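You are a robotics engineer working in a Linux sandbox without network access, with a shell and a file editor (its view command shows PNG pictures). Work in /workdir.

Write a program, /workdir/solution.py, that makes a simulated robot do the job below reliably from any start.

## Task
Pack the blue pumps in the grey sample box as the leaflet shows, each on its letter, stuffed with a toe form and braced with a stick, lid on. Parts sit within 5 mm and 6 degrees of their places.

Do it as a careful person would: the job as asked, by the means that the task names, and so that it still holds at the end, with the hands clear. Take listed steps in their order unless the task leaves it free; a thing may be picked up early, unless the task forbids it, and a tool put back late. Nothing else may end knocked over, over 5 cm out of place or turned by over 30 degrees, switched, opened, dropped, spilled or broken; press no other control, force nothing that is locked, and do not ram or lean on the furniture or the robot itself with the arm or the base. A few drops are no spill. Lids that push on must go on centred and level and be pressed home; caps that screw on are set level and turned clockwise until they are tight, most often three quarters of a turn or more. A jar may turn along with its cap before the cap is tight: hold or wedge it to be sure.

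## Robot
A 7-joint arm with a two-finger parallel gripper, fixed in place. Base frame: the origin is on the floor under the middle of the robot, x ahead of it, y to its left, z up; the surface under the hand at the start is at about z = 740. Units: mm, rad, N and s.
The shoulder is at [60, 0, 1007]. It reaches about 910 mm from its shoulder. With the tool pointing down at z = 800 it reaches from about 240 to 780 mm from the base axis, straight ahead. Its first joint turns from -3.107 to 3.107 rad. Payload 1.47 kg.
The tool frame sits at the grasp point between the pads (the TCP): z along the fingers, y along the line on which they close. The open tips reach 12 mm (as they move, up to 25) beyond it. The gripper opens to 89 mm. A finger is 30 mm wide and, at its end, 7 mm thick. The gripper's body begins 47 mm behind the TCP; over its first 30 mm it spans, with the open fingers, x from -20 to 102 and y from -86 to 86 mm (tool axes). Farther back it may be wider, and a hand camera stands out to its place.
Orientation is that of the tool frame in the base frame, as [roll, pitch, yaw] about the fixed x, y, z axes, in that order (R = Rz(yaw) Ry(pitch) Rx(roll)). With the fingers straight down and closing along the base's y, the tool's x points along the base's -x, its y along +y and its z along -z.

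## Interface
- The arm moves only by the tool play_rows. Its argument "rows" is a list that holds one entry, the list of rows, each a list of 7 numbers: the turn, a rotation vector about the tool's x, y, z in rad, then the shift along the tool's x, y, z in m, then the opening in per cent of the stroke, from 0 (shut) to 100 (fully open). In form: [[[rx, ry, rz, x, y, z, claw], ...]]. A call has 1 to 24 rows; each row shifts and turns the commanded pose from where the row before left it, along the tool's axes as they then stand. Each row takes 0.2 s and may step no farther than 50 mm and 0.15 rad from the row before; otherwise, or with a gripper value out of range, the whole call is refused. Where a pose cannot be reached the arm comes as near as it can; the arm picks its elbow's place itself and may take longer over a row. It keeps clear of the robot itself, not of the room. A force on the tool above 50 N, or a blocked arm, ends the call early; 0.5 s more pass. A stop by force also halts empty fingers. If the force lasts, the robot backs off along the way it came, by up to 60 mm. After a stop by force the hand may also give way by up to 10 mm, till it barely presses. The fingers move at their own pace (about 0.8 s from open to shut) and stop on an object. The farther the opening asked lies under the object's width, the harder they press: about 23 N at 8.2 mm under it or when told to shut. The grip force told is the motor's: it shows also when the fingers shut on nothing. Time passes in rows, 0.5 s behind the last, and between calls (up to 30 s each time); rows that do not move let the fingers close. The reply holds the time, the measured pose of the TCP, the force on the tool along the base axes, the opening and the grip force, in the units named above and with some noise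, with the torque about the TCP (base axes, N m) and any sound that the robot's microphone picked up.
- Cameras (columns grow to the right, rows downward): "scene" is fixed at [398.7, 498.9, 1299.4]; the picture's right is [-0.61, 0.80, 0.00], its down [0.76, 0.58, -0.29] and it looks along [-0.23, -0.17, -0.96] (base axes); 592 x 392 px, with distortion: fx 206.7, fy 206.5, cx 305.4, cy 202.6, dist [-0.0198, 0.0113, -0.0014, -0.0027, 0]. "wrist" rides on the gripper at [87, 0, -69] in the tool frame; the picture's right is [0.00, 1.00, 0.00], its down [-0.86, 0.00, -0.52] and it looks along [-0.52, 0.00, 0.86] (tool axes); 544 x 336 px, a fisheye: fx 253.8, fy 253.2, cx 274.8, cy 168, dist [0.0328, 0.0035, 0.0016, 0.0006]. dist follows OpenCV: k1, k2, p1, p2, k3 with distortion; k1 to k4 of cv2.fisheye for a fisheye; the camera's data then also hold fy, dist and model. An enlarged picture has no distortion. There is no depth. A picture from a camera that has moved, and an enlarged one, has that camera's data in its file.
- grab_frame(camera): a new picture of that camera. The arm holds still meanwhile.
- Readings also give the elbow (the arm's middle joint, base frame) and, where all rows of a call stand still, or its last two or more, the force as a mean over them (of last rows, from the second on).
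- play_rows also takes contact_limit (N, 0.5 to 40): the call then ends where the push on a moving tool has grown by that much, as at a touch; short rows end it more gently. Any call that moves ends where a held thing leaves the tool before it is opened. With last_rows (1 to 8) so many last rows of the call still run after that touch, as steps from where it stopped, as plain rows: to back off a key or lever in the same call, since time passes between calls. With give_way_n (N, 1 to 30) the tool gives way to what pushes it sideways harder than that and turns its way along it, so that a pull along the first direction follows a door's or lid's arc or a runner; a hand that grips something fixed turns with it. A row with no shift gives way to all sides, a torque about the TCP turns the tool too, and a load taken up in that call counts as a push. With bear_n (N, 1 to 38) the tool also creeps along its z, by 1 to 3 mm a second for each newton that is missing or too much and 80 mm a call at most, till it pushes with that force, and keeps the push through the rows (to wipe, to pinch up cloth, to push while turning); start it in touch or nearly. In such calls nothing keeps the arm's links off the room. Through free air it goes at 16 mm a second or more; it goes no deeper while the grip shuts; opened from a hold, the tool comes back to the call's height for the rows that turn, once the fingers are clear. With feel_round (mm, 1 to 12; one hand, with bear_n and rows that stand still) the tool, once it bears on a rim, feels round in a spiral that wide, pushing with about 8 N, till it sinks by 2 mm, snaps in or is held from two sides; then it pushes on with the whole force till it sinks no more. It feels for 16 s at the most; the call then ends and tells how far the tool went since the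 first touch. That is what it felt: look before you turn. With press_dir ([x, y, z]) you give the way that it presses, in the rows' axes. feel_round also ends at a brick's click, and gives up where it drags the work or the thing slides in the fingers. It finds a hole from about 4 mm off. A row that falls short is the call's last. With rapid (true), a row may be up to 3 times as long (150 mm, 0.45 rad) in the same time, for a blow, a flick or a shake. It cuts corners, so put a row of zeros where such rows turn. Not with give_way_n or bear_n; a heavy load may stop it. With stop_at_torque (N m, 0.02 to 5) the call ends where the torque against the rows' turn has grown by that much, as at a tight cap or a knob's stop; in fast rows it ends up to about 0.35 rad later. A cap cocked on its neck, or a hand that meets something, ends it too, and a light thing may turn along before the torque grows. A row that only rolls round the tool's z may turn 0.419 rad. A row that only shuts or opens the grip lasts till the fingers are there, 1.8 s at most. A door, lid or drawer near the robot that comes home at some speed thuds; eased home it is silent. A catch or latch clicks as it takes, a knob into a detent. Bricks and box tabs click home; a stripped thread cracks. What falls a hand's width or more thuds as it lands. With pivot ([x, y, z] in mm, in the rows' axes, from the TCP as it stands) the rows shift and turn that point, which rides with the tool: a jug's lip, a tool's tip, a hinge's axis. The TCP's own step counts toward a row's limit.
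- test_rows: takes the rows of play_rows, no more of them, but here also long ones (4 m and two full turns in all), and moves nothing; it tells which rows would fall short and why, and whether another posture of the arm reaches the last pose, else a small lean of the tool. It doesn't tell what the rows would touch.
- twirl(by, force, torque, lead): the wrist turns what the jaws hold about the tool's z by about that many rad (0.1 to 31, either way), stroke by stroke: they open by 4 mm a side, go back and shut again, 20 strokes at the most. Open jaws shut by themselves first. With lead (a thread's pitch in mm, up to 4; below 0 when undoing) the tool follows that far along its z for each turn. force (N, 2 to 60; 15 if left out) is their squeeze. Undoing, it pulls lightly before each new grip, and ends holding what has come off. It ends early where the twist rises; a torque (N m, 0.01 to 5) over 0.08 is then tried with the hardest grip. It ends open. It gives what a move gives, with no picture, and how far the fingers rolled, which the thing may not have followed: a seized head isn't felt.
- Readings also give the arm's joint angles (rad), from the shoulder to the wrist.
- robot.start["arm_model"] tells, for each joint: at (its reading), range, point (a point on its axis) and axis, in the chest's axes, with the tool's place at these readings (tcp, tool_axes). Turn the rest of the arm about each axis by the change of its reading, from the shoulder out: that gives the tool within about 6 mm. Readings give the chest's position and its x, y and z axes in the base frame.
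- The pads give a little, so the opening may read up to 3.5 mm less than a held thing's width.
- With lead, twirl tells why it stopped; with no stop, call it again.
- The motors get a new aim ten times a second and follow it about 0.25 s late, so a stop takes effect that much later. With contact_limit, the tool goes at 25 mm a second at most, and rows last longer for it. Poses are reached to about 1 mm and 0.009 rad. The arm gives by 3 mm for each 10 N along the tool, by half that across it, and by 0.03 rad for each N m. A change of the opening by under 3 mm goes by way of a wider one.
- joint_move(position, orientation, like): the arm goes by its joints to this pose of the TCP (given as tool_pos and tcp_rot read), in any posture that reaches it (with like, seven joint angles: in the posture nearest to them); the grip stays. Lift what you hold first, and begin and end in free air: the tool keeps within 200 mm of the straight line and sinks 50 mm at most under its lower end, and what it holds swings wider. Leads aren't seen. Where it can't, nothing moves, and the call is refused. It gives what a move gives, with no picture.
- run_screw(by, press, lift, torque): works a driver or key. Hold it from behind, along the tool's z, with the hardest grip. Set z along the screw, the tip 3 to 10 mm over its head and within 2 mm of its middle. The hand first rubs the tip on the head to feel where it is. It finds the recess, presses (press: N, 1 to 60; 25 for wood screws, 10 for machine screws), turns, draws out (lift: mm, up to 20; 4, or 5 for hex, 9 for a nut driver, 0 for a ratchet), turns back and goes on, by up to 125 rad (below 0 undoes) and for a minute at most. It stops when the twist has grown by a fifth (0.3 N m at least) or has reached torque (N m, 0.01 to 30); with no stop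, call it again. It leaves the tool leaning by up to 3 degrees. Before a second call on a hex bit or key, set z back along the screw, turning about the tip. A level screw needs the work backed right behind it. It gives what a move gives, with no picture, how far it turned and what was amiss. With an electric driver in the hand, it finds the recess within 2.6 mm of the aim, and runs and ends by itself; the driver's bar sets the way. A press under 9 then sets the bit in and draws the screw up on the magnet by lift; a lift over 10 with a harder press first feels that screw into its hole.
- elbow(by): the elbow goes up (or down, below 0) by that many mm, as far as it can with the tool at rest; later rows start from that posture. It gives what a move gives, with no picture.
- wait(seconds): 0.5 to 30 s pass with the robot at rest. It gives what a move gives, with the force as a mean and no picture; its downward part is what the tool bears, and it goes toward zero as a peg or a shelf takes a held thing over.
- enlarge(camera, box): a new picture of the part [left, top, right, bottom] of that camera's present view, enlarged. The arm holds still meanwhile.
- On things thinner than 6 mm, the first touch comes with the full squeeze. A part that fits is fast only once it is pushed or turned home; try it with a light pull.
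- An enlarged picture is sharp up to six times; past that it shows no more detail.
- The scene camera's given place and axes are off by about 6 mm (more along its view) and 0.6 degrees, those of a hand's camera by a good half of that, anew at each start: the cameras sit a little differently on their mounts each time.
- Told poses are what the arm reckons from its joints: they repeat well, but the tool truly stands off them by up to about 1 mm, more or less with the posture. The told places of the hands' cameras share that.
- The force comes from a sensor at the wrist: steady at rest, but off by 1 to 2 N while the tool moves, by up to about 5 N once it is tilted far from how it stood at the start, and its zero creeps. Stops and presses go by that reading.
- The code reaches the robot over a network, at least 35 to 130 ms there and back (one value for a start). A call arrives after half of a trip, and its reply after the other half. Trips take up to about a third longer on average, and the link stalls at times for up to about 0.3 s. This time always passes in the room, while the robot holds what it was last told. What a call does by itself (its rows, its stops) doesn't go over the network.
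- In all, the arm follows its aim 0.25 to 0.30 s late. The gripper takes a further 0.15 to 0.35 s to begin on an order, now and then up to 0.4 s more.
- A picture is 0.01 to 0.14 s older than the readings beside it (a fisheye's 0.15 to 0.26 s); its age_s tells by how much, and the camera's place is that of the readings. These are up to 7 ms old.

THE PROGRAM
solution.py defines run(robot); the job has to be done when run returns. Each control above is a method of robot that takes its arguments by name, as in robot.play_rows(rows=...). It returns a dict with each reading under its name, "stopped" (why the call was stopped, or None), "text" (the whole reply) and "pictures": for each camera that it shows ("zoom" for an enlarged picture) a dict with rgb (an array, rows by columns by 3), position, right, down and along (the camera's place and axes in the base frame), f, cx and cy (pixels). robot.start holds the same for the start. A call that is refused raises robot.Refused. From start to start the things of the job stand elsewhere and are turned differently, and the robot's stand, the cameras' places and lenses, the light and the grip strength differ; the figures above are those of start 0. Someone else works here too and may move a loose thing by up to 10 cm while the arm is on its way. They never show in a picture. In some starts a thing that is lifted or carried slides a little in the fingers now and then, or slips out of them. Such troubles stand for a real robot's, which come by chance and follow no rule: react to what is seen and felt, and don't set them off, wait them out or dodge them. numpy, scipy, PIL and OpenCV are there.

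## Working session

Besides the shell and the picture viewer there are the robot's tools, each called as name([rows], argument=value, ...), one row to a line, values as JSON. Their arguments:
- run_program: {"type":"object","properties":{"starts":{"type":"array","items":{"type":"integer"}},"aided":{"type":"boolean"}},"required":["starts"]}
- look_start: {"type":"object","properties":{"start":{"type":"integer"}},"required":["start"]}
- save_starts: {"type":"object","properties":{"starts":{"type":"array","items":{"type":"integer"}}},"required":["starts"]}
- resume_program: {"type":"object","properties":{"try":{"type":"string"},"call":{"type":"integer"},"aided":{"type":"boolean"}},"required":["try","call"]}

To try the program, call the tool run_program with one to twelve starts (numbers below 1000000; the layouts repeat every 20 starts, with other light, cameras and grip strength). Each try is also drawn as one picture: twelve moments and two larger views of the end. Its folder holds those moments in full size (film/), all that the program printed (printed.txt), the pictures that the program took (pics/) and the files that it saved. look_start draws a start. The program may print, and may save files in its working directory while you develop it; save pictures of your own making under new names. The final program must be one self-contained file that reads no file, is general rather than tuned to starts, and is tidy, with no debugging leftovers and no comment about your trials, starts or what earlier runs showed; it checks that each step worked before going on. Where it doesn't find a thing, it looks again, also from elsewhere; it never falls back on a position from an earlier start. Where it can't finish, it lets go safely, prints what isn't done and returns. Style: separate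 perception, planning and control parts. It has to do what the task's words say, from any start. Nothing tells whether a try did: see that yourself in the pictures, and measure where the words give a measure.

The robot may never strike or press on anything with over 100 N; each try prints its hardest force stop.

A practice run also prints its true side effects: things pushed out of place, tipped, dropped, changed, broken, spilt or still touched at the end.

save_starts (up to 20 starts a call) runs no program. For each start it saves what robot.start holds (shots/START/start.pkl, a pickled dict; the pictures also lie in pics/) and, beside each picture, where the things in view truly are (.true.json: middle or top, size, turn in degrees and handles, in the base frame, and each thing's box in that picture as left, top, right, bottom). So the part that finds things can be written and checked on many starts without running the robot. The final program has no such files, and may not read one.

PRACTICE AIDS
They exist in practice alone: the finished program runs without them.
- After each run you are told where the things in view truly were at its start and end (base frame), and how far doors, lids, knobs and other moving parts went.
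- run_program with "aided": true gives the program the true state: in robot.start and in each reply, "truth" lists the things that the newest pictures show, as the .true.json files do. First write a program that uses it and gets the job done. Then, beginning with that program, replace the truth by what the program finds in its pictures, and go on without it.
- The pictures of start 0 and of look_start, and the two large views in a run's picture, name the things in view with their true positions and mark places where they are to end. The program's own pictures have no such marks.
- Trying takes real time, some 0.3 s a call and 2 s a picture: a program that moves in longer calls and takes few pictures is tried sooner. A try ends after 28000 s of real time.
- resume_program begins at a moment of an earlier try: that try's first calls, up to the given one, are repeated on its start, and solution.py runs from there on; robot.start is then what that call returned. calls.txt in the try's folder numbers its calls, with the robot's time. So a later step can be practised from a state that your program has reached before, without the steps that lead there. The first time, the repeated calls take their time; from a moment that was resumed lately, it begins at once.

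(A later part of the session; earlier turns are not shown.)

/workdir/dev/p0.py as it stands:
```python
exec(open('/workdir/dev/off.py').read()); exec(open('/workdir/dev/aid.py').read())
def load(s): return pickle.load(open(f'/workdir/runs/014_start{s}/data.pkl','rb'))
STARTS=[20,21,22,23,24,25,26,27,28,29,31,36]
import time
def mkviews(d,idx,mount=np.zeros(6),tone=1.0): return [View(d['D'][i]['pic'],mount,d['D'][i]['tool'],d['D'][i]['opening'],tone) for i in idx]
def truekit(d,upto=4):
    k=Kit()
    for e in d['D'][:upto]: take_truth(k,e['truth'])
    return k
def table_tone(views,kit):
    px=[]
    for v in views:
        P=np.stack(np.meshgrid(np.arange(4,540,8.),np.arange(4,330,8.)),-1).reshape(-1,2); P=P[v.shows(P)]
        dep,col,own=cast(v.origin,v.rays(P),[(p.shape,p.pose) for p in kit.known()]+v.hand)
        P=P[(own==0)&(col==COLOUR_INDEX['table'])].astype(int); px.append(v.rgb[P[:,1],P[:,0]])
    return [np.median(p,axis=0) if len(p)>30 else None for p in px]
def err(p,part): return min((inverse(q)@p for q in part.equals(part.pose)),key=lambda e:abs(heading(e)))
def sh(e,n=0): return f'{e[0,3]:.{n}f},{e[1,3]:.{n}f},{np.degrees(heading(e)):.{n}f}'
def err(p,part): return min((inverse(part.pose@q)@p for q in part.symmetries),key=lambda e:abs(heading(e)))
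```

```bash
cd /workdir; cat dev/src/20_mesh.py dev/src/30_vision.py | head -c 29000
```

```text
# ======================================================================================
# Models of the parts and of the hand
# ======================================================================================

COLOURS = {
    "table": (202, 187, 151), "charcoal": (76, 75, 67), "slate": (121, 123, 115), "rim": (121, 123, 115),
    "lining": (157, 154, 138), "floor": (192, 188, 168), "print": (178, 184, 191),
    "kraft": (117, 93, 58), "cut": (205, 160, 100), "blue": (50, 68, 120),
    "black": (62, 60, 56), "white": (245, 243, 226), "pulp": (255, 244, 213), "shade": (140, 135, 117),
    "cane": (218, 198, 139), "wood": (176, 143, 95), "red": (190, 60, 50),
    "band": (120, 180, 222), "hand": (49, 47, 41), "ground": (90, 91, 81),
    "steel": (138, 153, 158), "green": (131, 154, 121), "paper": (218, 209, 183),
}
COLOUR_INDEX = {name: index for index, name in enumerate(COLOURS)}
PALETTE = np.array(list(COLOURS.values()), np.float32)


def sheet(grid, colours, closed=False):
    """Triangles between the rows of a grid of points; one colour, or one for each strip."""
    grid = np.asarray(grid, float)
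    if closed:
        grid = np.concatenate([grid, grid[:, :1]], axis=1)
    if isinstance(colours, str):
        colours = [colours] * (len(grid) - 1)
    pieces = []
    for low, high, colour in zip(grid, grid[1:], colours):
        pieces.append((np.stack([low[:-1], low[1:], high[1:]], axis=1), colour))
        pieces.append((np.stack([low[:-1], high[1:], high[:-1]], axis=1), colour))
    return pieces


def fan(ring, colour):
    """Triangles that fill a convex ring of points."""
    ring = np.asarray(ring, float)
    return [(np.stack([np.broadcast_to(ring[0], ring[2:].shape), ring[1:-1], ring[2:]], 1), colour)]


def rectangle(x0, x1, y0, y1, z):
    return np.array([(x0, y0, z), (x1, y0, z), (x1, y1, z), (x0, y1, z)], float)


def centred(length, width, z, x=0.0, y=0.0):
    return rectangle(x - length / 2, x + length / 2, y - width / 2, y + width / 2, z)


def tube(rings, colour, end_colour=None):
    """A closed solid through a series of convex rings."""
    return (sheet(rings, colour, closed=True) + fan(rings[0], colour)
            + fan(rings[-1], end_colour or colour))


def block(x0, x1, y0, y1, z0, z1, colour, top=None):
    return tube([rectangle(x0, x1, y0, y1, z0), rectangle(x0, x1, y0, y1, z1)], colour, top)


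def moved(pieces, pose):
    return [(carry(pose, triangles), colour) for triangles, colour in pieces]


class Shape:
    """A coloured triangle mesh with the edges at which a picture of it may show a step."""

    def __init__(self, pieces):
        triangles = np.concatenate([piece for piece, _ in pieces])
        colours = np.concatenate([[COLOUR_INDEX[c]] * len(piece) for piece, c in pieces])
        normals = np.cross(triangles[:, 1] - triangles[:, 0], triangles[:, 2] - triangles[:, 0])
        self.kept = np.linalg.norm(normals, axis=1) > 1e-6
        self.triangles, self.colours = triangles[self.kept], colours[self.kept]
        self.corners = self.triangles.reshape(-1, 3)
        _, label = np.unique(self.corners.round(3) + 0.0, axis=0, return_inverse=True)
        label = label.ravel()
        sides = {}
        for face, k in itertools.product(range(len(self.triangles)), range(3)):
            a, b, c = (3 * face + (k + i) % 3 for i in range(3))
            sides.setdefault(frozenset((label[a], label[b])), []).append((a, b, c, face))
        # For each edge: its ends, then the far corner of the face on either side.
        self.edges = np.array([(*uses[0][:3], uses[-1][2]) for uses in sides.values()])
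        faces = np.array([(uses[0][3], uses[-1][3]) for uses in sides.values()])
        normals = unit(normals[self.kept])
        creased = np.abs(np.sum(normals[faces[:, 0]] * normals[faces[:, 1]], axis=1)) < 0.6
        self.marked = creased | (self.colours[faces[:, 0]] != self.colours[faces[:, 1]])
        self.low, self.high = self.corners.min(axis=0), self.corners.max(axis=0)
        self.middle = (self.low + self.high) / 2
        self.radius = np.linalg.norm(self.corners - self.middle, axis=1).max()


# ======================================================================================
# Perception: cameras and model fitting
# ======================================================================================

# Brightness and two colour differences; the colour differences count more, since shade
# changes them less.
OPPONENT = np.array([[1 / 3, 1 / 3, 1 / 3], [1.6, -1.6, 0.0], [-0.8, -0.8, 1.6]], np.float32)
MOUNT_SPREAD = np.array([4.0, 4.0, 6.0, 0.007, 0.007, 0.007])
FINGERTIPS = Shape(fingertip_pieces())


def tint(rgb):
    """Logarithms of the brightness and of two colour ratios; shade changes only the first."""
    logs = np.log(np.asarray(rgb, np.float32) + 15)
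    return logs @ np.array([[1 / 3, 1, -0.5], [1 / 3, -1, -0.5], [1 / 3, 0, 1]], np.float32)


TINTS = tint(PALETTE)
TINT_SPREADS = np.hypot((0.25, 0.022, 0.034), 0.3 * (TINTS - tint(COLOURS["floor"])) * (0.6, 1, 1))


def likeness(tints, colours):
    """From 0 to 1, how well tints agree with colours of the palette."""
    misfit = np.sum(((tints - TINTS[colours]) / TINT_SPREADS[colours]) ** 2, axis=-1)
    return (1 / (1 + (misfit / 4) ** 2)).astype(np.float32)


class View:
    """One picture with its camera."""

    def __init__(self, picture, mount=np.zeros(6), tool=np.eye(4), opening=FULL_OPENING, tone=1.0):
        self.rgb, self.tool = np.asarray(picture["rgb"]), tool
        self.told = shift(*picture["position"])
        axes = np.array([picture["right"], picture["down"], picture["along"]], float).T
        self.told[:3, :3] = Rotation.from_matrix(axes).as_matrix()
        self.focal = np.array([picture["f"], picture.get("fy", picture["f"])], float)
        self.centre = np.array([picture["cx"], picture["cy"]], float) - 0.5
        self.fisheye = picture["dist"] if picture.get("model") == "fisheye" else None
        self.size = np.array(self.rgb.shape[1::-1])
        self.hand = [(Shape(blocks(hand_bounds(opening)[:-3], "hand")), tool)]
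        self.remount(mount)
        self.retone(tone)

    def retone(self, tone):
        toned = (self.rgb * tone).astype(np.float32)
        self.cues = cv2.GaussianBlur(toned, (0, 0), 0.7) @ OPPONENT.T
        self.tints = tint(cv2.GaussianBlur(toned, (0, 0), 1.0))

    def remount(self, mount):
        self.pose = self.told @ motion(mount)
        self.origin = self.pose[:3, 3]

    def _bend(self, angle):
        square = angle * angle
        k1, k2, k3, k4 = self.fisheye
        return 1 + square * (k1 + square * (k2 + square * (k3 + square * k4)))

    def pixels_of(self, local):
        """Pixels of points that are given in the camera's own axes."""
        if self.fisheye is None:
            flat = local[..., :2] / np.maximum(local[..., 2:], 1e-3)
        else:
            radius = np.linalg.norm(local[..., :2], axis=-1, keepdims=True) + 1e-9
            angle = np.arctan2(radius, local[..., 2:])
            flat = local[..., :2] / radius * angle * self._bend(angle)
        return flat * self.focal + self.centre

    def project(self, points):
        return self.pixels_of((np.asarray(points, float) - self.origin) @ self.pose[:3, :3])

    def rays(self, pixels):
        flat = (np.asarray(pixels, float) - self.centre) / self.focal
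        if self.fisheye is None:
            local = np.concatenate([flat, np.ones_like(flat[..., :1])], axis=-1)
        else:
            bent = np.linalg.norm(flat, axis=-1, keepdims=True) + 1e-9
            angle = bent
            for _ in range(8):
                angle = bent / self._bend(angle)
            local = np.concatenate([flat / bent * np.sin(angle), np.cos(angle)], axis=-1)
        return unit(local) @ self.pose[:3, :3].T

    def on_plane(self, pixels, z):
        rays = self.rays(pixels)
        return self.origin + rays * (z - self.origin[2]) / np.minimum(rays[..., 2:], -1e-3)

    def shows(self, pixels, margin=3):
        inside = np.all((pixels > margin) & (pixels < self.size - 1 - margin), axis=-1)
        if self.fisheye is not None:
            inside &= np.linalg.norm(pixels - self.centre, axis=-1) < 0.49 * self.size[0]
        return inside

    def lattice(self, step):
        """Evenly spaced pixels, in rows and columns."""
        return np.stack(np.meshgrid(*(np.arange(step / 2, n, step) for n in self.size)), axis=-1)

    def read(self, pixels, image=None):
        """The picture's values at a two-dimensional array of pixels."""
        pixels = np.clip(pixels, -1e4, 1e4).astype(np.float32)
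        return cv2.remap(self.cues if image is None else image, pixels[..., 0], pixels[..., 1],
                         cv2.INTER_LINEAR, borderMode=cv2.BORDER_REPLICATE)


def cast(origin, rays, scene):
    """Depth, colour and number of the first of the scene's (shape, pose) that each ray meets."""
    depth = np.full(len(rays), np.inf)
    colour = np.full(len(rays), COLOUR_INDEX["table"])
    owner = np.full(len(rays), -1)
    for number, (shape, pose) in enumerate(scene):
        eye = (origin - pose[:3, 3]) @ pose[:3, :3]
        local = rays @ pose[:3, :3]
        reach = shape.middle - eye
        near = np.flatnonzero(reach @ reach - np.maximum(local @ reach, 0) ** 2 < shape.radius ** 2)
        if not len(near):
            continue
        a, b, c = (shape.triangles - eye).transpose(1, 0, 2)
        volume = np.sum(a * np.cross(b, c), axis=1)
        walls = [np.cross(p, q).T * np.sign(volume) for p, q in ((a, b), (b, c), (c, a))]
        for part in np.array_split(near, 1 + len(near) * len(volume) // 400000):
            u, v, w = (local[part] @ wall for wall in walls)
            with np.errstate(divide="ignore", invalid="ignore"):
                hits = np.where((u >= 0) & (v >= 0) & (w > 0), np.abs(volume) / (u + v + w), np.inf)
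            first = hits.argmin(axis=1)
            found = hits[np.arange(len(part)), first]
            closer = found < depth[part]
            part = part[closer]
            depth[part], colour[part], owner[part] = found[closer], shape.colours[first[closer]], number
    return depth, colour, owner


class Outline:
    """Points on the edges of a shape that one view should show, and the steps found near them."""

    def __init__(self, view, shape, pose, others, reach, count=260):
        self.view = view
        a, b, left, right = shape.corners[shape.edges.T]
        eye = carry(inverse(pose), view.origin)
        across = np.cross(a - eye, b - eye)
        folds = np.sum(across * (left - eye), axis=1) * np.sum(across * (right - eye), axis=1) > 0
        facing = unit(np.cross(b - a, left - a))
        hollow = np.sum(facing * unit(right - a), axis=1) * np.sign(np.sum(facing * (eye - a), axis=1))
        edges = np.flatnonzero(folds | (shape.marked & (hollow < 0.02)))
        lengths = np.linalg.norm(np.cross(unit(a - eye), unit(b - eye)), axis=1)[edges]
        ends = np.cumsum(lengths)
        spacing = max(ends[-1] / (2.5 * count), 3 / view.focal[0])
        stations = np.arange(spacing / 2, ends[-1], spacing)
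        slot = np.searchsorted(ends, stations)
        self.edges, self.shares = edges[slot], ((ends[slot] - stations) / lengths[slot])[:, None]
        along = (b - a)[self.edges]
        self.points = a[self.edges] + along * self.shares
        world = carry(pose, self.points)
        self.pixels = view.project(world)
        tangents = unit(view.project(carry(pose, self.points + 0.2 * unit(along))) - self.pixels)
        self.normals = tangents @ np.array([[0.0, 1.0], [-1.0, 0.0]])
        self.depths = np.linalg.norm(world - view.origin, axis=1)
        self._keep(view.shows(self.pixels))
        self.scene = [(shape, pose), *others]
        self._keep(cast(view.origin, view.rays(self.pixels), self.scene)[0] > self.depths - 1.0)
        self._predict_steps()
        self._measure_steps(reach)

    def _keep(self, chosen):
        for name in ("edges", "shares", "points", "pixels", "normals", "depths"):
            setattr(self, name, getattr(self, name)[chosen])

    def _predict_steps(self):
        """Drops points next to something in front, and notes the colours to either side."""
        view = self.view
        sides = self.pixels + np.array([-3.5, -1.0, 1.0, 3.5])[:, None, None] * self.normals
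        depth, colour, owner = (values.reshape(4, -1) for values in
                                cast(view.origin, view.rays(sides.reshape(-1, 2)), self.scene))
        clear = ~np.any((owner > 0) & (depth < self.depths - 4), axis=0)
        clear &= np.any(owner[1:3] == 0, axis=0)
        self._keep(clear)
        self.steps = (PALETTE[colour[2]] - PALETTE[colour[1]])[clear] @ OPPONENT.T
        self.plain = np.linalg.norm(self.steps, axis=1) < 18

    def _measure_steps(self, reach):
        """For each point, how well the picture shows its step at each offset across the edge."""
        self.scales = self.view.focal[0] / self.depths
        self.strength = np.zeros((0, 3))
        self.offsets = np.arange(-1.0, 2.0)
        if not len(self.points):
            return
        half = int(np.clip(reach * np.median(self.scales), 3, 90))
        self.offsets = np.arange(-half, half + 1.0)
        line = self.pixels[:, None] + np.arange(-half - 1, half + 2)[:, None] * self.normals[:, None]
        tangents = self.normals[:, None, ::-1] * (1, -1)
        profile = sum(self.view.read(line + k * tangents) for k in (-1.5, 0, 1.5)) / 3
        slope = profile[:, 2:] - profile[:, :-2]
        expected = np.linalg.norm(self.steps, axis=1, keepdims=True)
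        signed = np.einsum("nkc,nc->nk", slope, unit(self.steps))
        signed *= np.clip(signed / (np.linalg.norm(slope, axis=2) + 1e-6) / 0.6, 0, 1)
        response = np.where(self.plain[:, None], np.linalg.norm(slope, axis=2), signed.clip(0))
        response *= self.view.shows(line[:, 1:-1], 1)
        self.strength = response ** 2 / (response ** 2 + (6 + 0.07 * expected) ** 2)
        self.response = response
        self.weights = np.where(self.plain, 0.4, 1.0)

    def match(self, width):
        """Each point's offset in pixels to its best step within about this width, and its worth."""
        if not len(self.points):
            return np.zeros(0), np.zeros(0)
        low, mid, high = self.response[:, :-2], self.response[:, 1:-1], self.response[:, 2:]
        spread = np.maximum(width * self.scales, 1.2)[:, None]
        worth = self.strength[:, 1:-1] * ((mid >= low) & (mid > high))
        best = np.argmax(worth * np.exp(-0.5 * (self.offsets[1:-1] / spread) ** 2), axis=1)
        low, mid, high, worth = (v[np.arange(len(best)), best] for v in (low, mid, high, worth))
        fine = np.clip(0.5 * (low - high) / np.minimum(low - 2 * mid + high, -1e-6), -0.5, 0.5)
        return self.offsets[1:-1][best] + fine, worth * (worth > 0.2)

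    def colouring(self):
        """How well the shape's visible faces have their colours, pixel by pixel."""
        low, high = self.pixels.min(axis=0), self.pixels.max(axis=0)
        pixels = np.random.default_rng(0).uniform(low, high, (400, 2))
        pixels = pixels[self.view.shows(pixels)]
        _, colours, owners = cast(self.view.origin, self.view.rays(pixels), self.scene)
        return likeness(self.view.read(pixels[None], self.view.tints)[0], colours)[owners == 0]

    def slide(self, pose, mount=np.eye(4)):
        """How far, in pixels across their edges, the points lie from where they were laid out."""
        local = carry(inverse(self.view.pose @ mount) @ pose, self.points)
        return np.sum((self.view.pixels_of(local) - self.pixels) * self.normals, axis=1)


class Guess:
    """A shape at a supposed pose, which a fit may move about `pivot` by roughly `spread`.

    The pose of a shape that rides with the tool is given in the tool's frame.
    """

    def __init__(self, shape, pose, spread, pivot=None, rides=False):
        self.shape, self.start, self.spread, self.rides = shape, pose, np.array(spread, float), rides
        self.pivot = shift(*pose[:3, 3]) if pivot is None else pivot
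        self.step = np.zeros(6)
        self.seen = self.support = self.colour = 0.0

    def moved_by(self, step):
        return self.pivot @ motion(step * self.spread) @ inverse(self.pivot) @ self.start

    @property
    def pose(self):
        return self.moved_by(self.step)

    @property
    def merit(self):
        """The share of the outline that lies on edges, less if little shows or its colours are wrong."""
        return self.support * self.seen / (self.seen + 8) * min(1, self.colour / 0.25)

    def placed(self, view, nudge=0.0):
        pose = self.moved_by(self.step + nudge)
        return view.tool @ pose if self.rides else pose

    def slopes(self, outline):
        """Pixels that each point of an outline slides for a unit step."""
        return np.stack([outline.slide(self.placed(outline.view, 0.01 * k)) for k in np.eye(6)], 1) / 0.01


def outlines(views, guesses, others, reach):
    """(guess's number, outline) for each guess in each view that shows some of it."""
    found = []
    for view in views:
        placed = [(guess.shape, guess.placed(view)) for guess in guesses]
        for k, guess in enumerate(guesses):
            around = placed[:k] + placed[k + 1:] + list(others) + view.hand
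            if guess.shape is FINGERTIPS:
                around = []
            outline = Outline(view, *placed[k], around, reach)
            if len(outline.points) > 5:
                found.append((k, outline))
    return found


def best_step(seen, slopes, tries=1500):
    """The step, within about two units, that lays the outlines' points on their strongest edges."""
    random = np.random.default_rng(0)
    leaders = np.zeros((1, 6))
    for scatter, slack in ((1.0, 2.0), (0.35, 1.2), (0.12, 0.7)):
        steps = leaders[np.arange(tries) % len(leaders)] + scatter * random.normal(size=(tries, 6))
        steps[:len(leaders)] = leaders
        gain = np.zeros(tries)
        for outline, slope in zip(seen, slopes):
            blur = max(slack * np.median(outline.scales), 0.8)
            kernel = np.exp(-0.5 * (np.arange(-12, 13) / blur) ** 2)
            padded = np.pad(outline.strength, ((0, 0), (13, 13)))
            soft = np.max([w * padded[:, k:k + len(outline.offsets) + 2] for k, w in enumerate(kernel)], axis=0)
            slots = np.clip(np.rint(steps @ slope.T) - outline.offsets[0] + 1, 0, soft.shape[1] - 1).astype(int)
            gain += soft[np.arange(len(soft)), slots] @ outline.weights
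        gain *= 1 - 0.004 * np.sum(steps ** 2, axis=1)
        leaders = steps[np.argsort(-gain)[:12]]
    return leaders[0]


def settle(views, guesses, others, widths, mount=None):
    """Moves the guesses onto the edges near them; with `mount`, also refits the camera's seat."""
    for width in widths:
        seen = outlines(views, guesses, others, 2.5 * width)
        if not seen:
            break
        rows, offsets, worths, noises, reaches = [], [], [], [], []
        for k, outline in seen:
            row = np.zeros((len(outline.points), len(guesses) + 1, 6))
            row[:, k] = guesses[k].slopes(outline)
            if mount is not None:
                row[:, -1] = mount_slopes(outline, guesses[k].placed(outline.view))
            offset, worth = outline.match(width)
            rows.append(row.reshape(len(row), -1))
            offsets.append(offset)
            worths.append(worth * outline.weights * min(1, 60 / len(row)))
            noises.append(np.hypot(0.4, 0.4 * outline.scales))
            reaches.append(np.maximum(0.7 * width * outline.scales, 0.9))
        rows, offsets, worths, noises, reaches = map(np.concatenate, (rows, offsets, worths, noises, reaches))
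        so_far = np.concatenate([guess.step for guess in guesses]
                                + [np.zeros(6) if mount is None else mount / MOUNT_SPREAD])
        step = np.zeros(len(so_far))
        for _ in range(8):
            weights = worths / (noises * (1 + ((offsets - rows @ step) / reaches) ** 2)) ** 2
            step = np.linalg.solve(rows.T @ (rows * weights[:, None]) + np.eye(len(step)),
                                   rows.T @ (weights * offsets) - so_far)
        for guess, change in zip(guesses, step.reshape(-1, 6)):
            guess.step = guess.step + change
        if mount is not None:
            mount = mount + step[-6:] * MOUNT_SPREAD
            for view in views:
                view.remount(mount)
    rate(views, guesses, others)
    return mount


def mount_slopes(outline, pose):
    return np.stack([outline.slide(pose, motion(0.01 * k * MOUNT_SPREAD)) for k in np.eye(6)], 1) / 0.01


def rate(views, guesses, others):
    """Notes how much of each guess's outline is in view, and what share of that lies on edges."""
    totals = np.zeros((len(guesses), 3))
    for k, outline in outlines(views, guesses, others, 3):
        offset, worth = outline.match(1.0)
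        close = np.exp(-0.5 * (offset / np.maximum(1.1 * outline.scales, 1.0)) ** 2)
        total, colouring = outline.weights.sum(), outline.colouring()
        totals[k] += total, (worth * close) @ outline.weights, total * colouring.sum() / max(len(colouring), 1)
    for guess, (total, hit, coloured) in zip(guesses, totals):
        guess.seen, guess.support, guess.colour = total, hit / max(total, 1e-6), coloured / max(total, 1e-6)


def fit(views, guess, others):
    """Searches round a guess for its shape, and settles it there."""
    reach = 2.2 * max(guess.spread[:3].max(), guess.spread[3:].max() * guess.shape.radius * 0.7)
    seen = [outline for _, outline in outlines(views, [guess], others, reach)]
    if seen:
        guess.step = guess.step + best_step(seen, [guess.slopes(outline) for outline in seen])
        settle(views, [guess], others, (2.5, 1.4, 0.9))
    return guess


def seat_camera(views):
    """A first estimate of how the camera sits on the hand, from where it sees the open fingers."""
    fingers = Guess(FINGERTIPS, np.eye(4), np.zeros(6), rides=True)
    mount = np.zeros(6)
    for _ in range(2):
        seen = [outline for _, outline in outlines(views, [fingers], [], 16)]
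        shifts = np.array([1, 1, 1, 0, 0, 0])
        slopes = [mount_slopes(outline, outline.view.tool) * shifts for outline in seen]
        mount = mount + best_step(seen, slopes) * shifts * MOUNT_SPREAD
        for view in views:
            view.remount(mount)
    return settle(views, [fingers], [], (1.5, 0.8), mount)


def white_balance(views, scene, colour):
    """Gains for red, green and blue that give what has a known colour in the scene that colour."""
    samples = []
    for view in views:
        pixels = view.lattice(4).reshape(-1, 2)
        _, colours, owners = cast(view.origin, view.rays(pixels), scene + view.hand * (colour != "hand"))
        pixels = pixels[(colours == COLOUR_INDEX[colour]) & (owners == 0) & view.shows(pixels)]
        if len(pixels):
            samples.append(view.read(pixels[None], cv2.GaussianBlur(view.rgb.astype(np.float32), (0, 0), 1.5))[0])
    return COLOURS[colour] / np.median(np.concatenate(samples), axis=0)


class Chart:
    """What several views show of a stretch of the table from above, at a series of heights."""

    UNSEEN = 0.15

    def __init__(self, views, middle, size, cell, hiding=()):
        self.views, self.cell = views, cell
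        self.frame = middle @ shift(-size[0] / 2, -size[1] / 2)
        x, y = np.meshgrid(*(np.arange(0, extent, cell) for extent in size), indexing="ij")
        self.points = carry(self.frame, np.stack([x, y, 0 * x], axis=-1))
        self.open = [self._open_pixels(view, [*view.hand, *hiding]) for view in views]
        self.layers = {}

    @staticmethod
    def _open_pixels(view, hiding):
        """Where the view shows a surface that things may lie on, rather than a known thing."""
        pixels = view.lattice(4)
        colours = cast(view.origin, view.rays(pixels.reshape(-1, 2)), hiding)[1].reshape(pixels.shape[:2])
        free = np.isin(colours, [COLOUR_INDEX[c] for c in ("table", "ground", "steel", "green", "floor", "print")])
        return cv2.resize((free & view.shows(pixels)).astype(np.float32), tuple(view.size.tolist()))

    def evidence(self, level, colour):
        """How much each cell of a level looks like a colour; steep views count most."""
        if level not in self.layers:
            points, self.layers[level] = self.points + 10 * level * UP, []
            for view, free in zip(self.views, self.open):
                pixels = view.project(points)
                weight = unit(view.origin - points)[..., 2].clip(0) ** 6 * view.shows(pixels)
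                weight *= view.read(pixels, free) > 0.99
                self.layers[level].append((weight.astype(np.float32), view.read(pixels, view.tints)))
        total, weights, table = 0.003 * self.UNSEEN, 0.003, COLOUR_INDEX["table"]
        for weight, tints in self.layers[level]:
            rival = 0 if colour == table else 0.8 * likeness(tints, table)
            total, weights = total + weight * likeness(tints, colour) * (1 - rival), weights + weight
        return total / weights

    def search(self, points, colours, count, twofold=False):
        """The likeliest poses, best first, for a pattern of coloured points."""
        reach = np.linalg.norm(points[:, :2], axis=1).max()
        pad, (rows, columns) = int(reach / self.cell) + 2, self.points.shape[:2]
        keys = list(zip(np.rint(points[:, 2] / 10).astype(int), colours))
        padded = {key: np.pad(self.evidence(*key), pad, constant_values=self.UNSEEN) for key in set(keys)}
        angles = np.arange(0, np.pi * (2 - twofold), min(rad(15), 2 * self.cell / reach))
        scores = np.zeros((len(angles), rows, columns), np.float32)
        for angle, score in zip(angles, scores):
            cells = np.rint(carry(turn(z=angle), points)[:, :2] / self.cell).astype(int) + pad
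            for (i, j), key in zip(cells, keys):
                score += padded[key][i:i + rows, j:j + columns]
        poses = []
        for _ in range(count):
            k, i, j = np.unravel_index(scores.argmax(), scores.shape)
            poses.append(self.frame @ shift(i * self.cell, j * self.cell) @ turn(z=angles[k]))
            near = int(np.ceil(0.3 * reach / self.cell))
            alike = np.abs(wrap((angles - angles[k]) * (1 + twofold))) < rad(35) * (1 + twofold)
            scores[alike, max(i - near, 0):i + near + 1, max(j - near, 0):j + near + 1] = -1
        return poses


def swatch(scene, margin, count=170):
    """Points on and round some shapes with the colours that they show from anywhere well above."""
    corners = np.concatenate([carry(pose, shape.corners) for shape, pose in scene])
    low, high = corners.min(axis=0), corners.max(axis=0)
    random = np.random.default_rng(0)
    border = 4 + 2 * margin + 0.25 * high[2]
    aims = random.uniform(low - (border, border, 0), high + (border, border, 0), (3000, 3))
    eyes = (low + high) / 2 + 3000 * np.array([(x, y, 1) for x in (-0.2, 0.2) for y in (-0.2, 0.2)])
    eye = eyes[random.integers(len(eyes), size=len(aims))]
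    points, colours = np.zeros_like(aims), np.zeros(len(aims), int)
    for origin in eyes:
        mine = np.all(eye == origin, axis=1)
        rays = unit(aims[mine] - origin)
        depth, colours[mine], _ = cast(origin, rays, scene)
        points[mine] = origin + rays * np.minimum(depth, (-1 - origin[2]) / rays[:, 2])[:, None]
    steady = np.all([cast(origin, unit(points - origin), scene)[1] == colours for origin in eyes], axis=0)
    points, colours = points[steady], colours[steady]
    odds = 1 / np.sqrt(np.bincount(colours))[colours]
    chosen = random.choice(len(points), count, replace=False, p=odds / odds.sum())
    return points[chosen], colours[chosen]




def table_swatch():
    """Coloured points to either side of the table's three free edges."""
    marks = []
    for gap_to_edge in (12, 30):
        for y in np.linspace(-TABLE_SIDE + 30, TABLE_SIDE - 30, 30):
            marks += [(gap_to_edge, y, "table"), (-gap_to_edge, y, "ground")]
        for x, (side, colour) in itertools.product(np.linspace(20, TABLE_DEPTH - 20, 16), ((1, "steel"), (-1, "green"))):
            marks += [(x, side * (TABLE_SIDE - gap_to_edge), "table"), (x, side * (TABLE_SIDE + gap_to_edge), colour)]
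    return np.array([(x, y, 0) for x, y, _ in marks]), np.array([COLOUR_INDEX[colour] for *_, colour in marks])
```

```bash
cd /workdir; cat dev/src/20_mesh.py dev/src/30_vision.py | tail -c +29001; cat dev/src/40_eye.py dev/src/60_control.py
```

```text
# ======================================================================================
# Perception: where the things are
# ======================================================================================

CONVINCING = 0.33


def lying(shape, spread):
    """The spread of a guess that may slide and turn on what it lies on."""
    return spread, spread, 0, 0, 0, min(0.15, 1.3 * spread / shape.radius)


class Eye:
    """Keeps the poses of the kit's things up to date from wrist-camera pictures."""

    def __init__(self, kit):
        self.kit, self.mount, self.tone = kit, None, 1.0

    def view(self, picture, tool, opening):
        """A picture made ready for use. The first one has to show the open fingers."""
        if self.mount is None:
            first = View(picture, np.zeros(6), tool, opening, 150 / np.median(picture["rgb"]))
            self.mount = seat_camera([first])
            self.tone = white_balance([first], [(FINGERTIPS, tool)], "hand")
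        return View(picture, self.mount, tool, opening, self.tone)

    def scene(self, *but):
        return [(part.shape, part.pose) for part in self.kit.known(*but)]

    def find_table(self, views):
        station = self.kit.station
        spots = Chart(views, shift(*SHOULDER[:2], TABLE), (1600, 1600), 14).search(*table_swatch(), 3)
        best = max((fit(views, Guess(station.shape, spot, lying(station.shape, 15)), []) for spot in spots),
                   key=lambda guess: guess.merit)
        if best.merit > CONVINCING:
            station.pose = best.pose
        return best.merit > CONVINCING

    def balance(self, views):
        self.tone = white_balance(views, self.scene(), "table")
        for view in views:
            view.retone(self.tone)

    def calibrate(self, views):
        """Refits the camera's seat together with all that the views show with open fingers."""
        parts = self.kit.known()
        guesses = [Guess(part.shape, part.pose, lying(part.shape, 5)) for part in parts]
        fingers = Guess(FINGERTIPS, np.eye(4), np.zeros(6), rides=True)
        self.mount = settle(views, [*guesses, fingers], [], (4, 2.5, 1.5, 1, 1), self.mount)
        for part, guess in zip(parts, guesses):
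            part.pose = guess.pose

    def _fits(self, part, views, starts):
        """The part fitted from several starting poses, each time with what is packed into it."""
        others, cargo = self.scene(part), self._cargo(part)
        return [fit(views, Guess(part.shape, start, lying(part.shape, 6)),
                    others + [(shape, start @ pose) for shape, pose in cargo]) for start in starts]

    def _cargo(self, part):
        return [(rider.shape, inverse(part.pose) @ rider.pose) for rider in self.kit.riders(part)]

    def _likely_places(self, part, views, nearby):
        kit = self.kit
        cell = np.clip(part.shape.radius / 22, 3, 7)
        middle, size = kit.station.pose @ shift(TABLE_DEPTH / 2), (TABLE_DEPTH + 20, 2 * TABLE_SIDE + 20)
        if nearby:
            middle, size = shift(*part.pose[:2, 3], TABLE), np.full(2, 240 + 2 * part.shape.radius)
        chart = Chart(views, middle, size, cell, self.scene(part))
        places = []
        for rest in part.rests:
            pattern = swatch([(part.shape, rest), *self._cargo(part)], cell)
            places += [spot @ rest for spot in chart.search(*pattern, 4, part.twofold)]
        if part in kit.sticks and kit.rest.pose is not None:
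            places += [kit.rest.pose @ notch for notch in NOTCHES]
        return places

    def locate(self, part, views, nearby=False):
        """Searches the table, or the part's surroundings, for it; tells whether it was found."""
        last = [] if part.pose is None else [part.pose]
        guesses = self._fits(part, views, last + self._likely_places(part, views, nearby))
        merits = [guess.merit + 0.04 * (k < len(last)) for k, guess in enumerate(guesses)]
        for k, guess in enumerate(guesses):
            if part.twin and part.twin.pose is not None and gap(guess.pose, part.twin.pose)[0] < 20:
                merits[k] = 0
        best = guesses[int(np.argmax(merits))]
        if max(merits) > CONVINCING:
            self.kit.move(part, part.nearest(best.pose, part.pose) if last else best.pose)
        return max(merits) > CONVINCING

    def tell_pumps_apart(self, views):
        """Swaps the places of the two pumps if their outlines fit better that way."""
        left, right = self.kit.pumps
        others = self.scene(left, right)
        (left_here, left_there), (right_there, right_here) = (
            [fit(views, Guess(pump.shape, place.pose, lying(pump.shape, 6)), others) for place in (left, right)]
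            for pump in (left, right))
        if left_there.merit + right_there.merit > left_here.merit + right_here.merit:
            left.pose, right.pose = left_there.pose, right_there.pose

    def track(self, part, views, spread=None):
        """Refits a part near where it was; tells whether it is there."""
        spread = lying(part.shape, 3) if spread is None else spread
        guess = fit(views, Guess(part.shape, part.pose, spread), self.scene(part) + [
            (rider.shape, rider.pose) for rider in self.kit.riders(part)])
        if guess.merit > CONVINCING:
            self.kit.move(part, guess.pose)
        return guess.merit > CONVINCING

    def missed(self, view, parts):
        """Those of the parts that the view should show well, and does not."""
        gone = []
        for part in parts:
            guess = Guess(part.shape, part.pose, lying(part.shape, 2))
            settle([view], [guess], [item for item in self.scene() if item[1] is not part.pose], (2.5,))
            if guess.seen > 45 and guess.support < 0.25:
                gone.append(part)
        return gone

    def refit_load(self, view):
        """Finds how the load sits in the fingers now; tells whether it is seen there."""
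        kit = self.kit
        for spread in ((3, 0.6, 3, 0.03, 0.07, 0.03), (7, 1, 7, 0.06, 0.25, 0.06)):
            guess = fit([view], Guess(kit.load.shape, kit.hold, spread, shift(z=12), rides=True), self.scene(kit.load))
            if guess.merit > CONVINCING:
                kit.hold = guess.pose
                kit.move(kit.load, view.tool @ kit.hold)
                return True
        return False


# ======================================================================================
# Control
# ======================================================================================


class Arm:
    """Moves the tool through poses and keeps the latest readings."""

    def __init__(self, robot):
        self.robot = robot
        self.claw = 100.0
        self._note(robot.start)

    def _note(self, reply):
        self.pose = shift(*reply["tool_pos"])
        self.pose[:3, :3] = Rotation.from_euler("xyz", reply["tcp_rot"]).as_matrix()
        self.force = np.array(reply["ft_force"], float)
        self.opening = float(np.clip(reply["gripper_width"], 0, FULL_OPENING))
        self.joints = np.array(reply["joint angles"], float)
        self.stopped = reply["stopped"]
        self.reply = reply

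    def _rows(self, poses, step):
        rows, here = [], self.pose
        for pose in poses:
            distance, angle = gap(here, pose)
            count = int(np.ceil(max(distance / step, angle / min(0.145, step / 100)) - 0.02))
            for there in [blend(here, pose, (k + 1) / count) for k in range(count)]:
                between = inverse(here) @ there
                rows.append([*rotation_vector(between), *between[:3, 3] / 1000, self.claw])
                here = there
        return rows

    def _play(self, rows, **options):
        self._note(self.robot.play_rows(rows=[np.array(rows, float).tolist()], **options))

    def follow(self, poses, step=48.0, opening=None, **options):
        """Goes through the poses in rows of at most `step` mm; tells whether nothing stopped it."""
        if opening is not None:
            self.claw = float(np.clip(100 * opening / FULL_OPENING, 0, 100))
        rows = self._rows(poses, step) + [[0] * 6 + [self.claw]]
        for part in np.array_split(rows, -(-len(rows) // 24)):
            self._play(part, **options)
            if self.stopped:
                return False
        return True

    def set_opening(self, opening):
        self.follow([], opening=opening)

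    def weigh(self):
        """The mean force on the tool at rest."""
        self._play([[0] * 6 + [self.claw]] * 3)
        return self.force

    def reset_posture(self, pose):
        """Goes to a pose with the elbow up over the line from the shoulder to the wrist."""
        bearing, _, _, spin, *_ = to_polar(pose)
        angles = Rotation.from_matrix(pose[:3, :3]).as_euler("xyz")
        self._note(self.robot.joint_move(position=pose[:3, 3].tolist(), orientation=angles.tolist(),
                                         like=[float(bearing), -0.2, 0, 2.0, 0, 1.3, float(-spin)]))
```

```bash
cd /workdir; cat dev/src/50_planning.py; cat dev/t_plan.py dev/aid.py
```

```text
# ======================================================================================
# Planning
# ======================================================================================

DOWN = turn(x=np.pi)
ARM_LENGTH, WRIST_BACK, WRIST_SIDE = 648.0, 247.0, 76.0
SPIN_LIMIT = rad(168)
SAFE_HEIGHT = TABLE + BOX_HEIGHT + 18
WIDE_BERTH = 25.0
TOUCH_OPENING = 4.0
UNFIT = 100.0


class Trouble(Exception):
    """A step did not go as planned."""


def downward(x=0.0, y=0.0, z=0.0, spin=0.0):
    """The tool pointing down, with its camera standing out toward the direction `spin`."""
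    return shift(x, y, z) @ turn(z=spin) @ DOWN


def to_polar(tool):
    """A tool pose as bearing, radius, height, spin from that bearing, and lean after that spin."""
    offset = tool[:3, 3] - SHOULDER
    bearing = np.arctan2(offset[1], offset[0])
    local = turn(z=-bearing) @ tool
    lean = unit(np.cross(-UP, local[:3, 2])) * (np.pi - tilt(local))
    spin = heading(turn(*-lean) @ local)
    return np.array([bearing, np.hypot(*offset[:2]), tool[2, 3], spin, *carry(turn(z=-spin), lean)[:2]])


def from_polar(polar):
    bearing, radius, height, spin, *lean = polar
    return (shift(*SHOULDER[:2]) @ turn(z=bearing) @ shift(radius, 0, height)
            @ turn(z=spin) @ turn(*lean) @ DOWN)


def overhead(point, height):
    """The tool pose in which the camera looks straight down on a point from this height."""
    bearing, radius, *_ = to_polar(downward(*point))
    return from_polar([bearing, radius - 39, TABLE + height - 104, 0, 0, -rad(31)])


def spare_reach(tool):
    """By how much the arm is longer than it has to be for this pose."""
    back = carry(inverse(tool), SHOULDER) + WRIST_BACK * UP
    return ARM_LENGTH - np.hypot(np.hypot(*back[:2]) - WRIST_SIDE, back[2])


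def strain(tool):
    """Zero for a pose that the arm takes with ease, and more the nearer it is to its limits."""
    _, radius, _, spin, *_ = to_polar(tool)
    return (max(0, 14 - spare_reach(tool)) + max(0, 190 - radius)
            + max(0, np.degrees(abs(spin) - SPIN_LIMIT)))


def hand(opening):
    return Solids.within(hand_bounds(opening))


def room(parts):
    """The blocks that the hand and its load have to keep clear of."""
    solids = Solids.within([(-130, 130, -130, 130, 0, TABLE + 5), (-75, 75, -75, 75, 0, 1100)])
    return sum((part.solids.at(part.pose) for part in parts), solids.at(shift(*SHOULDER[:2])))


def straight(start, goal, step=15.0):
    """Poses along the straight way, the goal included."""
    distance, angle = gap(start, goal)
    count = max(1, int(np.ceil(max(distance / step, angle / 0.1))))
    return [blend(start, goal, (k + 1) / count) for k in range(count)]


def sweep(start, goal):
    """Poses along a way round the robot on which the wrist stays within its range."""
    a, b = to_polar(start), to_polar(goal)
    span = np.abs(b - a)
    count = max(1, int(np.ceil(max(gap(start, goal)[0] / 36, (span[0] + np.linalg.norm(span[3:])) / 0.14))))
    return [from_polar(a + (b - a) * (k + 1) / count) for k in range(count)]


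def overhead_room(station):
    """What bounds travel: the furniture, and loose things wherever they may have been moved."""
    layer = Solids.within([-40, TABLE_DEPTH, -900, 900, 0, BOX_HEIGHT + 10 - WIDE_BERTH])
    return room([station]) + layer.at(station.pose)


def route(station, body, start, goal):
    """A sweep well clear of everything, whose ends have straight ways to the two poses."""
    fixed = overhead_room(station)

    def ends(pose):
        needed = min(WIDE_BERTH, fixed.clearance(body, [pose])) - 1
        for offset in itertools.product((0, -90, -180, -280), (0, 90, -90), (0, 60, 130)):
            end = shift(*station.pose[:3, :3] @ offset) @ pose
            leg = straight(pose, end)
            if (max(map(strain, leg)) <= strain(pose) + 4 and fixed.clearance(body, [end]) >= WIDE_BERTH
                    and fixed.clearance(body, leg) >= needed):
                yield np.linalg.norm(offset), end

    pairs = sorted(itertools.product(ends(start), ends(goal)), key=lambda pair: pair[0][0] + pair[1][0])
    for (_, first), (_, last) in pairs:
        way = sweep(first, last)
        if min(map(spare_reach, way)) > 3 and fixed.clearance(body, way) >= WIDE_BERTH - 1:
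            return [first, *way]
    raise Trouble("there is no clear way")


def way_out(obstacles, body, first):
    """Poses that lead from close work up to the travelling height, and how clear they stay."""
    height = max(first[2, 3], first[2, 3] + SAFE_HEIGHT - body.at(first).lowest())
    enough = min(8, obstacles.clearance(body, [first]) - 1)
    options = []
    for distance, bearing in [(0, 0), *itertools.product((35, 70, 110), np.arange(8) * np.pi / 4)]:
        aside = shift(distance * np.cos(bearing), distance * np.sin(bearing)) @ first
        way = [first, aside, at_height(aside, height)]
        margin = obstacles.clearance(body, straight(first, aside) + straight(aside, way[2]))
        margin = min(margin, 12 - strain(aside), 12 - strain(way[2]))
        if margin >= enough:
            return way, margin
        options.append((margin - distance / 30, len(options), way, margin))
    return max(options)[2:]


def awkwardness(obstacles, body, poses):
    """Zero for roomy poses within easy reach, and UNFIT or more for those that cannot be taken."""
    clearance, effort = obstacles.clearance(body, poses), max(map(strain, poses))
    return max(0, 12 - clearance) + effort + UNFIT * (clearance < 3 or effort > 8)


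def about(point, rotation):
    """The pose that turns about an axis through this point."""
    return shift(*point) @ rotation @ shift(*np.negative(point))


class Task:
    """How a part is gripped, and how it gets to its seat in the part that takes it, its host.

    `grips` are (cost, tool pose in the part's frame).  `lead_in` lists the part's poses in the
    host's frame, from the one at which it is last looked at to the one at which it is let go.
    `openings` are those before the grip, in it and after it.
    """

    def __init__(self, part, host, seat, grips, openings, lead_in=None):
        self.part, self.host, self.seat, self.grips = part, host, seat, grips
        self.opening, self.width, self.release = openings
        self.lead_ins = [lead_in or [raised(seat, 14), raised(seat, -0.5)]]
        self.turns = [(0, symmetry) for symmetry in part.symmetries]
        self.standoff = 32
        self.handholds = [(0, 0, part.shape.high[2])]

    def misfit(self):
        """How far, in mm across and in degrees, the part is from its seat."""
        seat = self.host.pose @ self.seat
        off = inverse(seat) @ self.part.nearest(self.part.pose, seat)
        angle = np.arccos(min(off[0, 0], 1)) if self.part.name == "stick" else gap(np.eye(4), off)[1]
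        return np.linalg.norm(off[:3, 3]), np.degrees(angle)


def divider_task(kit):
    grips = [(0, symmetry @ downward(50, 0, 72)) for symmetry in kit.divider.symmetries]
    return Task(kit.divider, kit.box, shift(BAY_MIDDLE, 0, CARD), grips, (30, 2.6, 14))


def pump_task(kit, pump, side):
    """A pump is pinched by that wall of its heel cup which will face the divider."""
    seat = shift(BAY_MIDDLE, side * SHOE_LANE, CARD) @ turn(z=np.pi * (side < 0))
    grips = [(cost, downward(-68, -26.3, 69.4, rad(spin))) for cost, spin in ((0, 6), (8, 186))]
    task = Task(pump, kit.box, seat, grips, (24, 5.7, 9), [seat @ shift(0, 1, z) for z in (14, -0.5)])
    task.handholds = [(60, 0, 35)]
    return task


def form_task(form, pump, side):
    """A form is held by its fork and slid down the insole, rolled so that the hand clears the box."""
    y, roll = -4.3 * side, about((0, 0, 12), turn(x=rad(5 if side > 0 else 8)))
    grips = [(cost + lean / 3, about((-12.5, 0, 23), turn(y=rad(lean))) @ downward(-28, 0, 47.9, spin))
             for cost, spin in ((0, np.pi), (8, 0)) for lean in (0, 10, 20)]
    lead_in = [shift(x, y, z) @ roll for x, z in ((12, 22), (28, 15.5), (43, 11), (54, 8.8))]
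    task = Task(form, pump, shift(53, y, 5.5), grips, (29, 18, 23), lead_in)
    task.handholds = [(10, 0, 21.5)]
    return task


def stick_task(stick, pump, side):
    """A stick comes down ahead of its seat, to pass the heel cup's rim, and drops into the fork."""
    seat = shift(39.5, -4.3 * side, 26) @ turn(y=rad(9)) @ shift(-75)
    lead_in = [shift(x, 0, z) @ seat @ turn(x=rad(10)) for x, z in ((6, 17), (0, 10), (0, 0))]
    task = Task(stick, pump, seat, [(0, downward(24, 0, 19.7)), (1, downward(20, 0, 19.7))], (20, 7, 13), lead_in)
    task.turns = [(abs(roll) / 10, flip @ turn(x=rad(roll))) for flip in stick.symmetries for roll in range(-30, 31, 6)]
    return task


def pocket_task(kit, part, side, tips, drop):
    """A thing for a pocket is held by its ends, with the finger tips `tips` mm over its foot."""
    length = part.shape.high[0] - part.shape.low[0]
    seat = shift(POCKET_X, side * POCKET_Y, POCKET_FLOOR) @ turn(z=np.pi / 2)
    grips = [(abs(lean) / 3, shift(z=tips + 15.5 * abs(np.sin(rad(lean)))) @ turn(x=rad(lean))
              @ downward(0, 0, finger_reach(length), spin))
             for spin in (np.pi / 2, -np.pi / 2) for lean in (0, 10, -10, 20, -20) if abs(lean) <= 2 * tips]
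    task = Task(part, kit.box, seat, grips, (length + 14, length, length + 6), [raised(seat, 18), raised(seat, drop)])
    task.handholds += [(x, 0, part.shape.high[2]) for x in (14, -14)]
    return task


def lid_task(kit):
    """The lid is held by one end, hooked over the box's far end and let down."""
    def tilted(ahead, above):
        end = LID_LENGTH / 2 - CARD
        return shift(ahead - end, 0, BOX_HEIGHT + above) @ turn(y=rad(8)) @ shift(end)

    grip = shift(14 - finger_reach(LID_HEIGHT) - LID_LENGTH / 2, 0, LID_HEIGHT / 2) @ turn(y=np.pi / 2) @ turn(z=np.pi / 2)
    task = Task(kit.lid, kit.box, shift(z=BOX_HEIGHT + CARD - LID_HEIGHT), [(0, grip)], (50, LID_HEIGHT, 38),
                [tilted(5, 58), tilted(5, 22), tilted(2, 22)])
    task.lead_ins.append([HALF_TURN @ pose for pose in task.lead_ins[0]])
    task.standoff = 45
    return task


def packing_order(kit):
    """The leaflet's steps. The left pump and the carton go on the box's +y side."""
    sides = (1, -1)
    return [divider_task(kit),
            *(pump_task(kit, pump, side) for pump, side in zip(kit.pumps, sides)),
            *map(form_task, kit.forms, kit.pumps, sides),
            *map(stick_task, kit.sticks, kit.pumps, sides),
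            pocket_task(kit, kit.carton, 1, 13, -0.5), pocket_task(kit, kit.sachet, -1, 8.5, 3.5),
            lid_task(kit)]


def plan_seat(kit, task, hold):
    """The cost of bringing a part to its seat when it sits in the hand like this, and the lead-in."""
    options = []
    for lead_in in task.lead_ins:
        path = [task.host.pose @ pose @ inverse(hold) for pose in lead_in]
        snug = room([kit.box]).clearance(hand(task.release), path)
        cost = awkwardness(room([kit.station]), hand(task.release), path) + max(0, -snug) + UNFIT * (snug < -4)
        options.append((cost + 5 * len(options), lead_in))
    return min(options, key=lambda option: option[0])


def rank_grips(kit, task, pose):
    """(cost, tool pose in the part's frame, resulting hold) for a part in this pose, best first."""
    around, body = room(kit.known(task.part)), hand(task.opening)
    options = []
    for (cost, grip), (extra, turned) in itertools.product(task.grips, task.turns):
        tool = pose @ turned @ grip
        cost += extra + awkwardness(around, body, [tool, tool @ shift(z=-task.standoff)])
        if cost < UNFIT:
            options.append((cost + plan_seat(kit, task, inverse(grip))[0], turned @ grip, inverse(grip)))
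    return sorted((option for option in options if option[0] < UNFIT), key=lambda option: option[0])


def plan_pick(kit, task):
    """The grip, the hold and the way down to it, for a part as it lies; None if there is none."""
    around = room(kit.known(task.part))
    for _, grip, hold in rank_grips(kit, task, task.part.pose)[:6]:
        way, margin = way_out(around, hand(task.opening), task.part.pose @ grip @ shift(z=-task.standoff))
        if margin > 2:
            return grip, hold, way[::-1]
    return None


def touches(kit, task):
    """(cost, tool pose) for ways to set the finger tips on top of a part, best first."""
    part, body = task.part, hand(TOUCH_OPENING)
    around, itself = room(kit.known(part)), part.solids.at(part.pose)
    tips = rectangle(-15.5, 15.5, -9, 9, finger_reach(TOUCH_OPENING))
    directions, options = np.arange(12) * np.pi / 6, []
    for spin, (lean, toward) in itertools.product(directions, [(0, 0), *itertools.product((12, 24, 36), directions)]):
        tool = kit.station.pose @ turn(*rad(lean) * np.array([np.cos(toward), np.sin(toward)])) @ downward(spin=spin)
        corners = carry(tool, tips)
        lowest = corners[corners[:, 2] < corners[:, 2].min() + 2].mean(axis=0)
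        for handhold in task.handholds:
            touch = shift(*carry(part.pose, handhold) - lowest) @ tool
            cost = lean / 6 + abs(to_polar(touch)[3]) + np.ptp(corners[:, 2]) / 4 + abs(handhold[0]) / 10
            if strain(touch) < 8 and itself.clearance(body, [raised(touch, 5)]) > 0:
                options.append((cost + awkwardness(around, body, [touch, raised(touch, 20)]), touch))
    return sorted((option for option in options if option[0] < UNFIT), key=lambda option: option[0])


def helpful_slides(kit, task):
    """Shifts across the table after which a part can be gripped, best first."""
    part = task.part
    around, loose = room(kit.known(part)), room(kit.known(part, kit.station))

    def room_along(poses):
        return min(7, loose.clearance(part.solids, poses), around.clearance(part.solids, [raised(p, 8) for p in poses]))

    options, needed = [], room_along([part.pose]) - 1
    for bearing in np.arange(24) * np.pi / 12:
        for distance in range(20, 200, 12):
            slide = shift(*kit.station.pose[:3, :3] @ (distance * np.cos(bearing), distance * np.sin(bearing), 0))
            x, y, _ = (inverse(kit.station.pose) @ slide @ part.pose)[:3, 3]
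            if x < 70 or abs(y) > TABLE_SIDE - 50 or room_along([slide @ part.pose]) < needed:
                break
            options += [(cost + distance / 25, slide) for cost, *_ in rank_grips(kit, task, slide @ part.pose)[:1]]
    return sorted(options, key=lambda option: option[0])


def plan_drag(kit, task):
    """The way down onto a part that cannot be gripped where it lies, the touch and the shift."""
    around, body = room(kit.known(task.part)), hand(TOUCH_OPENING)
    slides = helpful_slides(kit, task)
    for _, touch in touches(kit, task)[:12]:
        way, margin = way_out(around, body, raised(touch, 20))
        for _, slide in slides[:10] if margin > 2 else ():
            if awkwardness(around, body, straight(touch, slide @ touch)) < UNFIT:
                return way[::-1], touch, slide
    raise Trouble(f"the {task.part.name} cannot be gripped where it lies")


exec(open('/workdir/dev/p0.py').read())
np.set_printoptions(precision=0)
def kits():
    for s in STARTS: yield s,truekit(load(s))
    for s in range(20):
        if s+20 in STARTS: continue
        k=Kit()
        for f in glob.glob(f'/workdir/shots/{s}/pics/*.true.json'):
            j=json.load(open(f)); take_truth(k,j if isinstance(j,list) else j['things'])
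        if k.station.pose is None: k.station.pose=shift(210.3,210.3,740)@turn(z=np.pi/4) if abs(heading(k.box.pose)+np.pi/4)<.3 else shift(298.2,0,740)
        yield s,k
for s,k in kits():
    o=[]; t=time.time(); here=overhead(k.box.pose[:3,3],420)
    TS=packing_order(k)
    for task in TS:
        p=task.part
        if p.pose is None or task.host.pose is None: o.append('?'); continue
        try:
            if p is k.carton: k.lid.pose=plan_drag(k,TS[-1])[2]@k.lid.pose
            pl=plan_pick(k,task); m=''
            if pl is None:
                way,touch,sl=plan_drag(k,task); route(k.station,hand(4),here,way[0]); here=sl@way[0]
                p.pose=sl@p.pose; m=f'D{(inverse(k.station.pose)[:3,:3]@sl[:3,3])[:2]}L{180-np.degrees(tilt(touch)):.0f}:'; pl=plan_pick(k,task)
            g,h,way=pl; c=rank_grips(k,task,p.pose)[0][0]
            route(k.station,hand(task.opening),here,way[0])
            body=hand(task.width)+p.solids.at(h); w,mg=way_out(room(k.known(p)),body,raised(p.pose@g,16))
            li=plan_seat(k,task,h)[1]; m+='F'*(li is not task.lead_ins[0]); T=task.host.pose@li[0]@inverse(h); here=raised(T,SAFE_HEIGHT-body.at(T).lowest()); r=route(k.station,body,w[2],here)
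            o.append(f'{m}{c:.0f}/{mg:.0f}'); p.host=task.host; k.move(p,task.host.pose@task.seat)
        except Trouble as e: o.append(f'!{p.name}: {e}')
    print(s,*o,f'{time.time()-t:.1f}s')
# ---- aided helpers (dev only)
np.set_printoptions(suppress=True,linewidth=200,precision=1)
def truth_pose(t):
    n=t['name']; c=np.array(t['centre'],float); y=rad(t['yaw']); h=t['size'][2]
    if n in('sample box','sample box lid','box divider','stick rest'): return shift(c[0],c[1],c[2]-h/2)@turn(z=y)
    T=shift(c[0],c[1],c[2]-h/2)@turn(z=y+np.pi/2)
    if n=='left blue pump': return T@shift(0,5,0)
    if n=='right blue pump': return T@shift(0,-5,0)
    if n=='shoe stick': return shift(*c)@turn(z=y+np.pi/2)
    if n=='leaflet': return at_height(T,740)@shift(298.5-722.3,0,0)
    return T
def take_truth(kit,things,only_new=False):
    m={'sample box':[kit.box],'sample box lid':[kit.lid],'box divider':[kit.divider],'left blue pump':kit.pumps[:1],'right blue pump':kit.pumps[1:],'pulp toe form':kit.forms,'shoe stick':kit.sticks,'stick rest':[kit.rest],'heel tip carton':[kit.carton],'drying sachet':[kit.sachet],'leaflet':[kit.station]}
    for t in things:
        if t['name'] not in m or t['name']=='leaflet' and t['size'][0]!=420: continue
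        T=truth_pose(t); ps=m[t['name']]
        d=[gap(p.pose,T)[0] if p.pose is not None else 25 for p in ps]; p=ps[int(np.argmin(d))]
        if only_new and p.pose is not None: continue
        if t['name']=='leaflet' and p.pose is not None: continue
        p.pose=T; p.truth=t
def show(T): return f"{T[:3,3]} h{np.degrees(heading(T)):.1f} t{np.degrees(tilt(T)):.1f}"
```

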